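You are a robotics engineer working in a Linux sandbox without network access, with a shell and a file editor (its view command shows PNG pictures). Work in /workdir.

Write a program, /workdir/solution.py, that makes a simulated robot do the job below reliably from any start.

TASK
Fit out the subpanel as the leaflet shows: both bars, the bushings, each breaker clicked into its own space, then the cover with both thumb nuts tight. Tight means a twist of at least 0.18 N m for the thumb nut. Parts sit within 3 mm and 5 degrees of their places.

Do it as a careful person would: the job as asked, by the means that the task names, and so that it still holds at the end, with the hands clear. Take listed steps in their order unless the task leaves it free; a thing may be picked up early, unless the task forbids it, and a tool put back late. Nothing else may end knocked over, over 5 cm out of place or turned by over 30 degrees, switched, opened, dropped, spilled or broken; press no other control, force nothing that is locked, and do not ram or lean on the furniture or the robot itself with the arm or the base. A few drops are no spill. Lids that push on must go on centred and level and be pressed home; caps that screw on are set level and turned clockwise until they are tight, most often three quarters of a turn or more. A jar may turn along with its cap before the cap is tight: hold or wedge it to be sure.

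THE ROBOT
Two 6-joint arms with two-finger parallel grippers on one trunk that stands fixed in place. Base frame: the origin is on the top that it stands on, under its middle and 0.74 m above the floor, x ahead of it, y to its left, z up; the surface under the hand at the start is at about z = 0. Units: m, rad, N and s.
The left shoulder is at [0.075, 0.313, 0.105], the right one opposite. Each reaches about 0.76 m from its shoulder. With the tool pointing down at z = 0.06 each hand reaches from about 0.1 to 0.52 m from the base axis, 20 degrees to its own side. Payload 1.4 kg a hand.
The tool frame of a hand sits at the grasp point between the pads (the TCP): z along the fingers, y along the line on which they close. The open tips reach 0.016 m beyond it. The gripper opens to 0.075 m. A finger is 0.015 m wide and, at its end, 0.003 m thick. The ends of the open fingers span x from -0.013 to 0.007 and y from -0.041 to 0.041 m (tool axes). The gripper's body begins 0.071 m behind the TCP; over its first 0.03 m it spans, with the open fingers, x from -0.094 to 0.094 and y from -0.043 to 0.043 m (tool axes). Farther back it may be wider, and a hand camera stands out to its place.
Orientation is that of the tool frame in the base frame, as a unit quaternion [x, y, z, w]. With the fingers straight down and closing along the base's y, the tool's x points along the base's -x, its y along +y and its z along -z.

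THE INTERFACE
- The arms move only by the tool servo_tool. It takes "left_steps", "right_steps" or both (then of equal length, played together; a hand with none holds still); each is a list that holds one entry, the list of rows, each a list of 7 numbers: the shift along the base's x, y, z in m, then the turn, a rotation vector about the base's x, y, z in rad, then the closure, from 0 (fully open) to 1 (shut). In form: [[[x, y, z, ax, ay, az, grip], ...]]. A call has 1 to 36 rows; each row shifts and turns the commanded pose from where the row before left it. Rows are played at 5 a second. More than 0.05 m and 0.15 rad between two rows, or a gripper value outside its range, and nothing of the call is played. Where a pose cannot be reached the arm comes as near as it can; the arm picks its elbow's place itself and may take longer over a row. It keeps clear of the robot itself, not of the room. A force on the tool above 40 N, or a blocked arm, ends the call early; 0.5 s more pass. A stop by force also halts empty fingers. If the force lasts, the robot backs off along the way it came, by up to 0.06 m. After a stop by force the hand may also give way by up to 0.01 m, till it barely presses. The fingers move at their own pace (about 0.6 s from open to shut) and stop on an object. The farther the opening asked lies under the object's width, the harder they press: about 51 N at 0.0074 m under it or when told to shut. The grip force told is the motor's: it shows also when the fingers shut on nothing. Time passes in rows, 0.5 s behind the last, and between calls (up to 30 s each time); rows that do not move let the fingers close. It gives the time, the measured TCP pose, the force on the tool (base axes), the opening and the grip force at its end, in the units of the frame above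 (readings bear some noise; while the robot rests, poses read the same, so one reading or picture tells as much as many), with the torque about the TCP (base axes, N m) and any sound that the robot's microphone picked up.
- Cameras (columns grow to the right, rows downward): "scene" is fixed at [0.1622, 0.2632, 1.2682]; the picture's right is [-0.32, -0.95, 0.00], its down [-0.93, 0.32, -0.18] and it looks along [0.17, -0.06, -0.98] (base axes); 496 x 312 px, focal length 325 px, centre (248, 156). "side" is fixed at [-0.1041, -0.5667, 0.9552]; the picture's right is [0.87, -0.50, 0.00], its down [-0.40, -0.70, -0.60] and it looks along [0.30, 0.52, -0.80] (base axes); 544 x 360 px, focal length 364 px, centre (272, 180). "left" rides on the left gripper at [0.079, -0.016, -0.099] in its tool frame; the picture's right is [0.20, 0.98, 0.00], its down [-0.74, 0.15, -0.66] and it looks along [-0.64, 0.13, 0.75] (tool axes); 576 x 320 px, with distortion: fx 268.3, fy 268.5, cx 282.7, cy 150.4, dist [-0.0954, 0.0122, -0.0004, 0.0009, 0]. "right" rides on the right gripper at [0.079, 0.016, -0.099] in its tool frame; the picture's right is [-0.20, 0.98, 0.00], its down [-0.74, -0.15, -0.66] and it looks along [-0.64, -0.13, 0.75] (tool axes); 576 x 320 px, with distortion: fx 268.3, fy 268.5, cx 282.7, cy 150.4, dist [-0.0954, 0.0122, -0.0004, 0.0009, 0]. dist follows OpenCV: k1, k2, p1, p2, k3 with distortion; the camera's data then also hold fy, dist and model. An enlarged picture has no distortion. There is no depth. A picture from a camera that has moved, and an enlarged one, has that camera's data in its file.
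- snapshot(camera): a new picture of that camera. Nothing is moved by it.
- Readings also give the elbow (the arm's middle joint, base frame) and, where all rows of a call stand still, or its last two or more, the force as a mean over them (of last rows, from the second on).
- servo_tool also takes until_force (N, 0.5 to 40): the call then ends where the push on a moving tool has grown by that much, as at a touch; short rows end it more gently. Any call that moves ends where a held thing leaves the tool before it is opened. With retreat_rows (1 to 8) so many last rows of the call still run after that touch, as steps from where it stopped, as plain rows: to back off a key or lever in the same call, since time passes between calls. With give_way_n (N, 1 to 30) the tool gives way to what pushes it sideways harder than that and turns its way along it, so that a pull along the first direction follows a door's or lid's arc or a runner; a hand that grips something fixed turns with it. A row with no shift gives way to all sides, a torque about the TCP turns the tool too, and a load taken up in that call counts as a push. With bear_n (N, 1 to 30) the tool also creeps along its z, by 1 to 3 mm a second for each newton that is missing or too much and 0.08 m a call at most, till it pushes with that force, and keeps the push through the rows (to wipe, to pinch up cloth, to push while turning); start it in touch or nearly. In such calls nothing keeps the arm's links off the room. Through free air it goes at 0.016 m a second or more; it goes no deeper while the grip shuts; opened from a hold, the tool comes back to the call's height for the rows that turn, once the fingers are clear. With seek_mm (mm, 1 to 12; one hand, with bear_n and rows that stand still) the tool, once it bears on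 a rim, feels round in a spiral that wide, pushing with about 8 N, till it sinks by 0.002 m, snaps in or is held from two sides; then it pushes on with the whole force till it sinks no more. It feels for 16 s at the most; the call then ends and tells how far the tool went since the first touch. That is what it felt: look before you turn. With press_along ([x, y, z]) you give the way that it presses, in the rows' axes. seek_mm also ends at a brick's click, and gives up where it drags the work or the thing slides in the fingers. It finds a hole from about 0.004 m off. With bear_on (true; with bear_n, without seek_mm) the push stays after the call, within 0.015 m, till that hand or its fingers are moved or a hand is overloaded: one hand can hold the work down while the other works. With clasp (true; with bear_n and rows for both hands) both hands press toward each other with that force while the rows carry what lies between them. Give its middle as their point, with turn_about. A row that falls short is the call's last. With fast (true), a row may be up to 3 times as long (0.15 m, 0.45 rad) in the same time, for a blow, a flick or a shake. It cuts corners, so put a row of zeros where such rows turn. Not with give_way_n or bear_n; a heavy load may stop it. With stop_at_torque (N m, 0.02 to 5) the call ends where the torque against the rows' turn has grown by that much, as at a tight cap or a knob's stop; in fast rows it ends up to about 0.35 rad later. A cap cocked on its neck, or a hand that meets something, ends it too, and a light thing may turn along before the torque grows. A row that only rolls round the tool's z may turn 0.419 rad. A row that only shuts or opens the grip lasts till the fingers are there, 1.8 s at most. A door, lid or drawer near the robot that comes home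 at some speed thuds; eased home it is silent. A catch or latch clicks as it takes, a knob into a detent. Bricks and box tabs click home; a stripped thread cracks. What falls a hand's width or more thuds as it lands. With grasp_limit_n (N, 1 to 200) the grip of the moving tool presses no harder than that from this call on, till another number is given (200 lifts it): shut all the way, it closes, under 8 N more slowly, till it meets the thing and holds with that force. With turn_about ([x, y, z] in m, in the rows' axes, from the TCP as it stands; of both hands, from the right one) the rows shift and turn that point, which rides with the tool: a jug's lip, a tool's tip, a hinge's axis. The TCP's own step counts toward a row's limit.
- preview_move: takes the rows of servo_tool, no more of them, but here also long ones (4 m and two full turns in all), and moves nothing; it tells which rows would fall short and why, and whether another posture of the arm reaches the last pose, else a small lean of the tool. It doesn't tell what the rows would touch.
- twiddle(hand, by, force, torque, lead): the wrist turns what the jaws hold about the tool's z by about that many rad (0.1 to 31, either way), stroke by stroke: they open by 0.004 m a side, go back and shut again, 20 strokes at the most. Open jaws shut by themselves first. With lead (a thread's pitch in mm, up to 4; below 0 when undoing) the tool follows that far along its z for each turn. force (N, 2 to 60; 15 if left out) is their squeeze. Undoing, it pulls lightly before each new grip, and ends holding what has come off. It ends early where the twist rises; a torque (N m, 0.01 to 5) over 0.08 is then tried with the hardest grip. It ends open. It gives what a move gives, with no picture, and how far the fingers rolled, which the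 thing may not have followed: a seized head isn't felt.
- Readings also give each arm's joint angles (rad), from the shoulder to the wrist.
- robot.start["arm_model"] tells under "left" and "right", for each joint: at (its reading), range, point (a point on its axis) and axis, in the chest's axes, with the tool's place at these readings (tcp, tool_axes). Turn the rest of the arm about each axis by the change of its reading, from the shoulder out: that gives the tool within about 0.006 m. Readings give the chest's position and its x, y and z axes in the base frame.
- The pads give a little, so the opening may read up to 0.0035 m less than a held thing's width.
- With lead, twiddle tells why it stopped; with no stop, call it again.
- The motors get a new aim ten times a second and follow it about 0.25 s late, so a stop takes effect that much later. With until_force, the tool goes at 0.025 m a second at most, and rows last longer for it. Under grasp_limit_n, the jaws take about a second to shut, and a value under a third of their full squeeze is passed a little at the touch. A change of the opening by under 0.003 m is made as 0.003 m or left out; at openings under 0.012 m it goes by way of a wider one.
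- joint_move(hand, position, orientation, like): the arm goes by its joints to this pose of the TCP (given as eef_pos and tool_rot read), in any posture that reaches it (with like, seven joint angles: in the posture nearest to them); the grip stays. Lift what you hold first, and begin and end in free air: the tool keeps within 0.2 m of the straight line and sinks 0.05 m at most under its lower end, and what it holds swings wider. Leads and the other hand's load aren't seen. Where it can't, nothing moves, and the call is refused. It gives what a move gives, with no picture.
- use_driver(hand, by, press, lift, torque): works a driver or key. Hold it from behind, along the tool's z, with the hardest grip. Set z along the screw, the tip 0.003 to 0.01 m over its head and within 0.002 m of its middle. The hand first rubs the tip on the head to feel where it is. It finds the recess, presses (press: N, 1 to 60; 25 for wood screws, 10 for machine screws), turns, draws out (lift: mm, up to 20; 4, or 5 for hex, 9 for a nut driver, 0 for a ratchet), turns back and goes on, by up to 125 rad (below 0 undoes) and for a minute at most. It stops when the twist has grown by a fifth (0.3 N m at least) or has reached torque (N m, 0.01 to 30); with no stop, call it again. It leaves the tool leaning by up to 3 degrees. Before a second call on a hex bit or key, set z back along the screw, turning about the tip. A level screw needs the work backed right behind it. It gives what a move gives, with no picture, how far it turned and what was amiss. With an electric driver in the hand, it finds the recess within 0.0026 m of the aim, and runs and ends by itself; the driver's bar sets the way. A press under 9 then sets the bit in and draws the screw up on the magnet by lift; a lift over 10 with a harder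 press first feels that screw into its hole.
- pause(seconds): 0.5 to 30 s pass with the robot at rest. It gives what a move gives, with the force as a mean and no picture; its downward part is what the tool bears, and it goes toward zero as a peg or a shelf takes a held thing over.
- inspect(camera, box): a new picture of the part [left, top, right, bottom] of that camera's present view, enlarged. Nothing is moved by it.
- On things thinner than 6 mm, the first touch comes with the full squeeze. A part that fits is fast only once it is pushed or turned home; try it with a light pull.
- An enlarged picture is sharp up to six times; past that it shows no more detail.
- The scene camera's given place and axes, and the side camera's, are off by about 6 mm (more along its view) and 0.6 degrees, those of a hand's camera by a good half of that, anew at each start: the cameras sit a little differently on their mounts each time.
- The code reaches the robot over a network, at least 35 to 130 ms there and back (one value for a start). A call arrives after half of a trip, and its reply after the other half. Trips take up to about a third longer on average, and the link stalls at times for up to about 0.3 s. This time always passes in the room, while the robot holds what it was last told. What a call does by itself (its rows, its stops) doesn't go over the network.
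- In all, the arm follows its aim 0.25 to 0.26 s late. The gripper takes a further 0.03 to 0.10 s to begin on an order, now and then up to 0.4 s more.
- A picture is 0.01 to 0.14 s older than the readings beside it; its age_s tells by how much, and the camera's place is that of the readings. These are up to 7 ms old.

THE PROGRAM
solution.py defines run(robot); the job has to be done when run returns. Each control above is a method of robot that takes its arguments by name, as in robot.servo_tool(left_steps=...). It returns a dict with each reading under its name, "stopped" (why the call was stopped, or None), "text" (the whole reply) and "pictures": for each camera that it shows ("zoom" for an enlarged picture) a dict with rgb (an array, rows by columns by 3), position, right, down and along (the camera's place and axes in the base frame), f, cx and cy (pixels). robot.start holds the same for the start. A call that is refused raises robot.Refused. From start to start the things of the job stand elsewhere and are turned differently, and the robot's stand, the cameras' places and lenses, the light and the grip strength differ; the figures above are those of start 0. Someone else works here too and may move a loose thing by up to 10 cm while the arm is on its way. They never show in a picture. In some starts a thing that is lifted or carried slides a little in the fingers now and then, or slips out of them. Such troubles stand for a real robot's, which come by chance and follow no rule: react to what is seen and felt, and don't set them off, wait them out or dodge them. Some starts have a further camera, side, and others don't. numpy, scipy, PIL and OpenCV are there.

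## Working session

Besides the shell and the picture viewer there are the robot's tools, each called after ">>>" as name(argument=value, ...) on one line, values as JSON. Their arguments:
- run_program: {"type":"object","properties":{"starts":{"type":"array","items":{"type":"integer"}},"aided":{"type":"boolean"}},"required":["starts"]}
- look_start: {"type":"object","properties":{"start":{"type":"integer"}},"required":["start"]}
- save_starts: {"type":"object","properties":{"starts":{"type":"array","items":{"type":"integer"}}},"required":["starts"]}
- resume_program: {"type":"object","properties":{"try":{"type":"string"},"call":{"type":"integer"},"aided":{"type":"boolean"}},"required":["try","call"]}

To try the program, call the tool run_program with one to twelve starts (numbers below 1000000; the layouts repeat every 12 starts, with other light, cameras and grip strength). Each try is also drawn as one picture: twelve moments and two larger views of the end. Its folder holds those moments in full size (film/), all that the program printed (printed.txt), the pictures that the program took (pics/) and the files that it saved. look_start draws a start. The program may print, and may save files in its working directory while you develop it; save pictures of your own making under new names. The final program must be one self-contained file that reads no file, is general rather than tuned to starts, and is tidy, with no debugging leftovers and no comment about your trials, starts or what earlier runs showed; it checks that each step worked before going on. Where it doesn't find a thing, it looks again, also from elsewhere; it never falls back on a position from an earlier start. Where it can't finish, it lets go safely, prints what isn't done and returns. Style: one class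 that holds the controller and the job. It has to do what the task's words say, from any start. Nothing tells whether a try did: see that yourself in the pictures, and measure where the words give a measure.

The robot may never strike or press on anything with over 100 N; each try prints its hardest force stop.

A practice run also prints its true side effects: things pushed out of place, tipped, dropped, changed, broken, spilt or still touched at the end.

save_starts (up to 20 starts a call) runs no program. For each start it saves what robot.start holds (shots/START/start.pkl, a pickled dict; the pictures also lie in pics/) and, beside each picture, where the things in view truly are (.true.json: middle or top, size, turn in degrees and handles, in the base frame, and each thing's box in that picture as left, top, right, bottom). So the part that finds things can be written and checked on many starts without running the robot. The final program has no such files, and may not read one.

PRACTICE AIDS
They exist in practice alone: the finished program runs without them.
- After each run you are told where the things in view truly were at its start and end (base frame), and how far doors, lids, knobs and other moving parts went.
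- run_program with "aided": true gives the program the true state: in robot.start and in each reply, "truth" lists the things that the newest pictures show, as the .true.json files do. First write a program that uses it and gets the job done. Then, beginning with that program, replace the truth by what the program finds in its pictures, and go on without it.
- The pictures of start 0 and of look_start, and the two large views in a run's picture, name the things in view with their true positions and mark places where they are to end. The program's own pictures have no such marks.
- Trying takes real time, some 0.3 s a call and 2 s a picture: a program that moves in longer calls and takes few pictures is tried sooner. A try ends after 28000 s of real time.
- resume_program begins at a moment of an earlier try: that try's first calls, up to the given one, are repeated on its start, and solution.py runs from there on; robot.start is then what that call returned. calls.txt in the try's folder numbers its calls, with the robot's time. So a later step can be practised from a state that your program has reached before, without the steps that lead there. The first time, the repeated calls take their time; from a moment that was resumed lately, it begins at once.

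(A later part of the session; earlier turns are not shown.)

```bash
cd /workdir; md5sum solution.py final_067.py runs/068_start377/solution.py runs/067_start366/solution.py; for d in runs/067_* runs/068_*; do echo "$d drops=$(grep -c 'held thing left' $d/printed.txt) moved=$(grep -c 'not where it was' $d/printed.txt) other=$(grep Setback $d/printed.txt | grep -v -c -E 'held thing left|not where it was') last=$(tail -1 $d/printed.txt)"; done; echo; tail -60 runs/068_start377/calls.txt | cut -c1-230
```

```text
78f0bc1af8c7f62af28dae4f293a15ab  solution.py
78f0bc1af8c7f62af28dae4f293a15ab  final_067.py
78f0bc1af8c7f62af28dae4f293a15ab  runs/068_start377/solution.py
78f0bc1af8c7f62af28dae4f293a15ab  runs/067_start366/solution.py
runs/067_start366 drops=2 moved=0 other=0 last=The subpanel is fitted out.
runs/067_start367 drops=0 moved=0 other=0 last=The subpanel is fitted out.
runs/067_start368 drops=2 moved=0 other=0 last=The subpanel is fitted out.
runs/067_start369 drops=4 moved=1 other=3 last=The subpanel is fitted out.
runs/067_start370 drops=0 moved=0 other=0 last=The subpanel is fitted out.
runs/067_start371 drops=1 moved=1 other=0 last=The subpanel is fitted out.
runs/068_start372 drops=0 moved=1 other=0 last=The subpanel is fitted out.
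runs/068_start373 drops=1 moved=0 other=0 last=The subpanel is fitted out.
runs/068_start374 drops=0 moved=0 other=0 last=The subpanel is fitted out.
runs/068_start375 drops=2 moved=0 other=0 last=The subpanel is fitted out.
runs/068_start376 drops=0 moved=1 other=2 last=The subpanel is fitted out.
runs/068_start377 drops=4 moved=1 other=0 last=The subpanel is fitted out.

1081 1499.3 s servo_tool
1082 1500.3 s servo_tool
1083 1503.3 s servo_tool
1084 1504.3 s servo_tool
1085 1507.4 s servo_tool
1086 1508.2 s servo_tool
1087 1511.2 s servo_tool
1088 1512.5 s servo_tool
1089 1515.9 s servo_tool
1090 1516.7 s servo_tool
1091 1519.7 s servo_tool
1092 1520.9 s servo_tool
1093 1524.8 s servo_tool
1094 1525.8 s servo_tool
1095 1528.8 s servo_tool
1096 1530.0 s servo_tool
1097 1533.4 s servo_tool
1098 1534.5 s servo_tool
1099 1537.5 s servo_tool
1100 1538.7 s servo_tool
1101 1542.5 s servo_tool
1102 1543.5 s servo_tool
1103 1546.5 s servo_tool
1104 1547.8 s servo_tool
1105 1550.8 s servo_tool
1106 1551.8 s servo_tool
1107 1554.8 s servo_tool
1108 1556.0 s servo_tool
1109 1559.6 s servo_tool
1110 1560.6 s servo_tool
1111 1563.6 s servo_tool
1112 1564.8 s servo_tool
1113 1568.3 s servo_tool
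1114 1569.3 s servo_tool
1115 1572.3 s servo_tool
1116 1573.3 s servo_tool
1117 1576.7 s servo_tool
1118 1577.7 s servo_tool
1119 1580.8 s servo_tool
1120 1582.0 s servo_tool
1121 1585.4 s servo_tool
1122 1586.4 s servo_tool
1123 1589.4 s servo_tool
1124 1590.2 s servo_tool
1125 1594.2 s servo_tool
1126 1595.3 s servo_tool
1127 1598.3 s servo_tool
1128 1599.3 s servo_tool
1129 1604.6 s servo_tool
1130 1605.6 s servo_tool
1131 1606.6 s servo_tool
1132 1607.5 s servo_tool
1133 1608.6 s servo_tool
1134 1610.0 s servo_tool
1135 1611.0 s servo_tool
1136 1611.8 s servo_tool
1137 1613.1 s servo_tool
1138 1613.2 s inspect
1139 1615.0 s servo_tool
1140 1620.5 s servo_tool
```

```bash
cd /workdir; grep -n -E "def (tighten|fit_nut|screw|work|persist|run|check|verify|park)[a-z_]*\(" solution.py; grep -n "^class \|^def run" solution.py; awk '/def tighten/,/^$/' solution.py | head -70; tail -95 solution.py
```

```text
1572:    def check(self, v, first=()):
1848:    def parking(a, angles=PARKED):
2612:    def screw(self, nut):
2655:    def persist(self, what, work, *arguments):
2704:    def work(self):
2733:def run(robot):
1356:class Fitter:
2733:def run(robot):

    def recover(self):
        """Get the hands up and clear after a step has gone wrong. From now on things may lie any way up."""
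        self.troubled = True
        for a in self.arms:
            if a.astray:
                self.aim_anew(a)
            if not self.holds(a) and a.gap > a.opening + 1.5 * MM:
                self.set_fingers(a, min(a.gap + 0.012, OPEN))
            room, lowest = self.room(a, self.posture(a)[None], a.gap)
            if room[0] < 0.005 or lowest[0] < 0.07:
                self.glide(a, forward(a.base, self.nearest(a, shifted(self.tool(a), 0.03 * UP))))
            if a.held:
                self.look_at_load(a)

    def persist(self, what, work, *arguments):
        """Try a piece of work until it is done. Tells whether it was."""
        self.banned, deadline = [], self.reply["time_s"] + PATIENCE
        for attempt in range(20):
            if self.reply["time_s"] > deadline:
                break
            try:
                if attempt:
                    self.recover()
                work(*arguments)
                return True
            except Exception as trouble:  # Whatever went wrong, the arms must not be left in the work.
                print(f"Setback in {what}: {str(trouble)[:110]}")
        return False

    def prepare(self):
        self.survey(STOCK)
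        if self.box is None:
            raise RuntimeError("the box was not found")
        near = min(self.arms, key=lambda a: abs(a.base[1, 3] - self.box.T[1, 3]))
        self.calibrate(self.other(near), 6)
        self.calibrate(near, 8)
        self.busy = True
        for t in self.things:
            t.lost |= t.kind.name == "leaflet"  # It is found anew, now that the scene camera's seat is known.
        self.survey(STOCK)
        self.follow_hints(STOCK)
        self.persist("getting at the things", self.shift_out)

    def fit_out(self, name, seats):
        thing = self.fitted(name, seats[0])
        if thing is None:
            self.survey([name])
            self.follow_hints([name])
            self.sweep(name)
            self.things = [t for t in self.things if not t.lost]
            self.install(*self.fetch(name, seats))
        else:
            self.hover(thing.arm, self.box.T @ thing.seat @ thing.grasp.G, thing.grasp.opening)
        self.make_sure(self.fitted(name, seats[0]))
        if name == "nut":
            self.screw(self.fitted(name, seats[0]))

    def withdraw(self):
        """Put down what the hands still hold, and swing the arms clear."""
        self.empty_hands()
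        for a in self.arms:
            self.travel(a, self.parking(a), alone=True)

    def work(self):
        tasks = [("finding the things", self.prepare)] + [(f"fitting the {name}", self.fit_out, name, seats) for name, seats in steps()]
        while tasks and self.persist(*tasks[0]):
            tasks.pop(0)
        self.persist("withdrawing", self.withdraw)
        print("Not done: " + ", ".join(task[0] for task in tasks) if tasks else "The subpanel is fitted out.")


ENTRY = {"bar": 10, "bushing": RIM - NOTCH_SEAT, "breaker": 11, "cover": POST_TOP - RIM, "nut": POST_TOP - RIM - 2 - THREAD}
NUDGES = [[0, 0], [0, 0], [1.2, 0], [-1.2, 0], [0, -1.2], [0, 1.2], [1.7, 1.7], [-1.7, -1.7], [1.7, -1.7], [-1.7, 1.7]]
PATIENCE = 1500
SLIDE = spread(3, 0.1, 3, 0.3, 7, 0.3)


def steps():
    """The leaflet's steps: the kind of thing and the poses (box frame) in any of which it sits right."""
    def either_way(T):
        return [T @ rz(90), T @ rz(-90)]
    found = [("neutral bar", either_way(mm(BAR_X, BAR_Y, BAR_SEAT))), ("ground bar", either_way(mm(BAR_X, -BAR_Y, BAR_SEAT)))]
    found += [("bushing", either_way(mm(WALL_X, y, NOTCH_SEAT))) for y in NOTCHES]
    left = 4 * PITCH
    for colour in BREAKERS:
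        width = PITCH * (2 if colour == "orange" else 1)
        found.append((colour + " breaker", [mm(RAIL_X, left - width / 2, RAIL_TOP)]))
        left -= width
    return found + [("cover", [mm(z=RIM)])] + [("nut", [mm(POST_X, y, RIM + 2 + THREAD) @ rz(yaw) for yaw in range(0, 360, 45)])
                                                for y in (POST_Y, -POST_Y)]


def run(robot):
    Fitter(robot).work()
```

View /workdir/runs/068_start377/film.png

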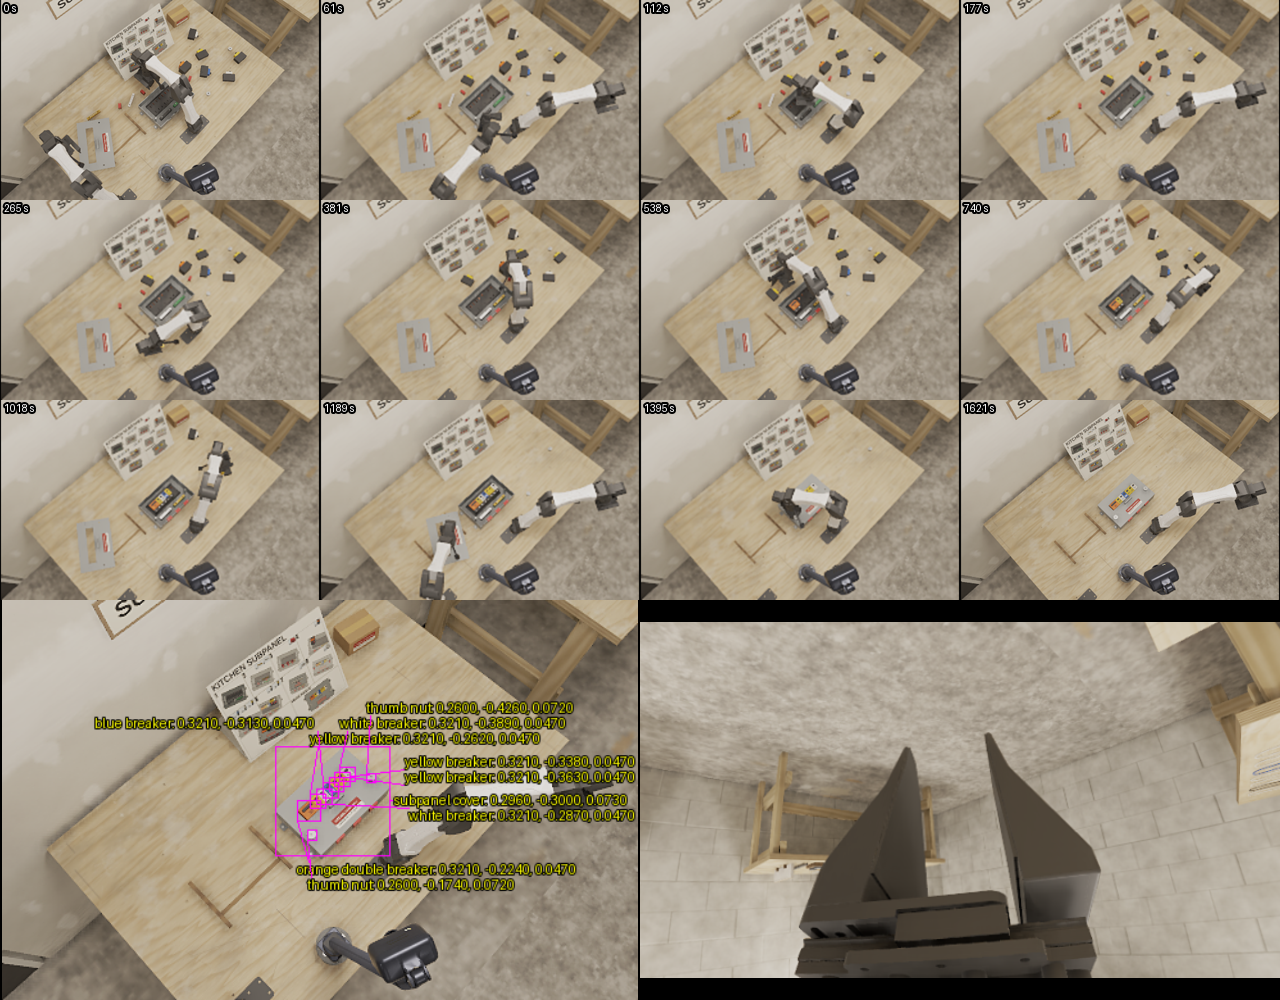

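```bash
cd /workdir; sed -n 2608,2640p solution.py; grep -n -i -E "trial|start [0-9]|debug|TODO|earlier run" solution.py | head
```

```text
        tools = self.box.T @ centre @ rz(np.linspace(now, to, int(abs(to - now) / step) + 2)) @ grasp.G
        origin, *poses = [self.reading_at(a, T) for T in tools]
        return self.play(a, poses, origin, **options)

    def screw(self, nut):
        """Run a nut down its post with a light grip, and tighten it with the hardest one."""
        seat, grasp = mm(z=-THREAD) @ nut.seat, min(nut.kind.grasps, key=lambda g: g.fitting)
        a, centre, half = self.stroke(nut, seat, grasp)
        self.hover(a, self.box.T @ centre @ rz(half) @ grasp.G, grasp.opening)
        self.observe(self.picture(a), self.box)
        T = self.box.T @ centre @ rz(half) @ grasp.G
        self.settle(a, shifted(T, 0.022 * UP), 1.5 * MM, 3)
        self.settle(a, shifted(T, 0.003 * UP), 1.5 * MM, 2, until_force=15)
        turned, firm, hard = 0, 0, False
        while firm < 2 and turned < 10 * 360:
            self.settle(a, T, 1.5 * MM, 2)
            self.set_fingers(a, 0.0 if hard else grasp.width - 0.004)
            if hard:
                stopped = self.roll(a, centre, grasp, max(half - 64, -half), 2, stop_at_torque=0.32 if turned < 8 * 360 else 0.24)
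            else:
                stopped = self.roll(a, centre, grasp, -half, 13, stop_at_torque=0.12, fast=True)
            firm = firm + 1 if hard and stopped and "torque" in stopped else 0
            turned += 60 if hard or stopped else 2 * half
            hard = bool(stopped) or turned > 6 * 360 and not hard
            self.set_fingers(a, grasp.opening)
            self.roll(a, centre, grasp, half, 13, fast=True)
        self.hand_over(nut, self.box, self.box.T @ mm(z=1) @ seat, spread(0.5, 0.5, 3, 1, 1, 1))
        self.rise(a)
        if firm < 2 or not (self.sits(a, nut, THREAD) or self.sits_on_second_look(nut, THREAD)):
            raise RuntimeError("the nut is not tight")

    # ------------------------------------------------------------ the job

744:    trials = [about(apply(T, s.centre), np.r_[0, 0, 0, 0, 0, rad(a)]) @ T for a in np.linspace(-swing, swing, 5)]
745:    scores = np.array([0.5 * colour_scores(v, k, t, shifts) + edge_scores(v, s, t, shifts, blur=blur) * blur / 1.5 for t in trials])
747:    return judge(v, k, fit(v, s, shifted(trials[a], shifts[b]), lying_spread(k, 7, 8), (2 * blur + 2, blur + 2, 2)).T)
1755:        trials = [first[:i] + last[:j][::-1] for i, j in ((1, 1), (2, 2), (3, 3), (4, 4), (1, 3), (3, 1), (2, 4), (4, 2))]
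1758:            trials.append(first[:i] + raised + last[:j][::-1])
1759:        for corners in trials:
```

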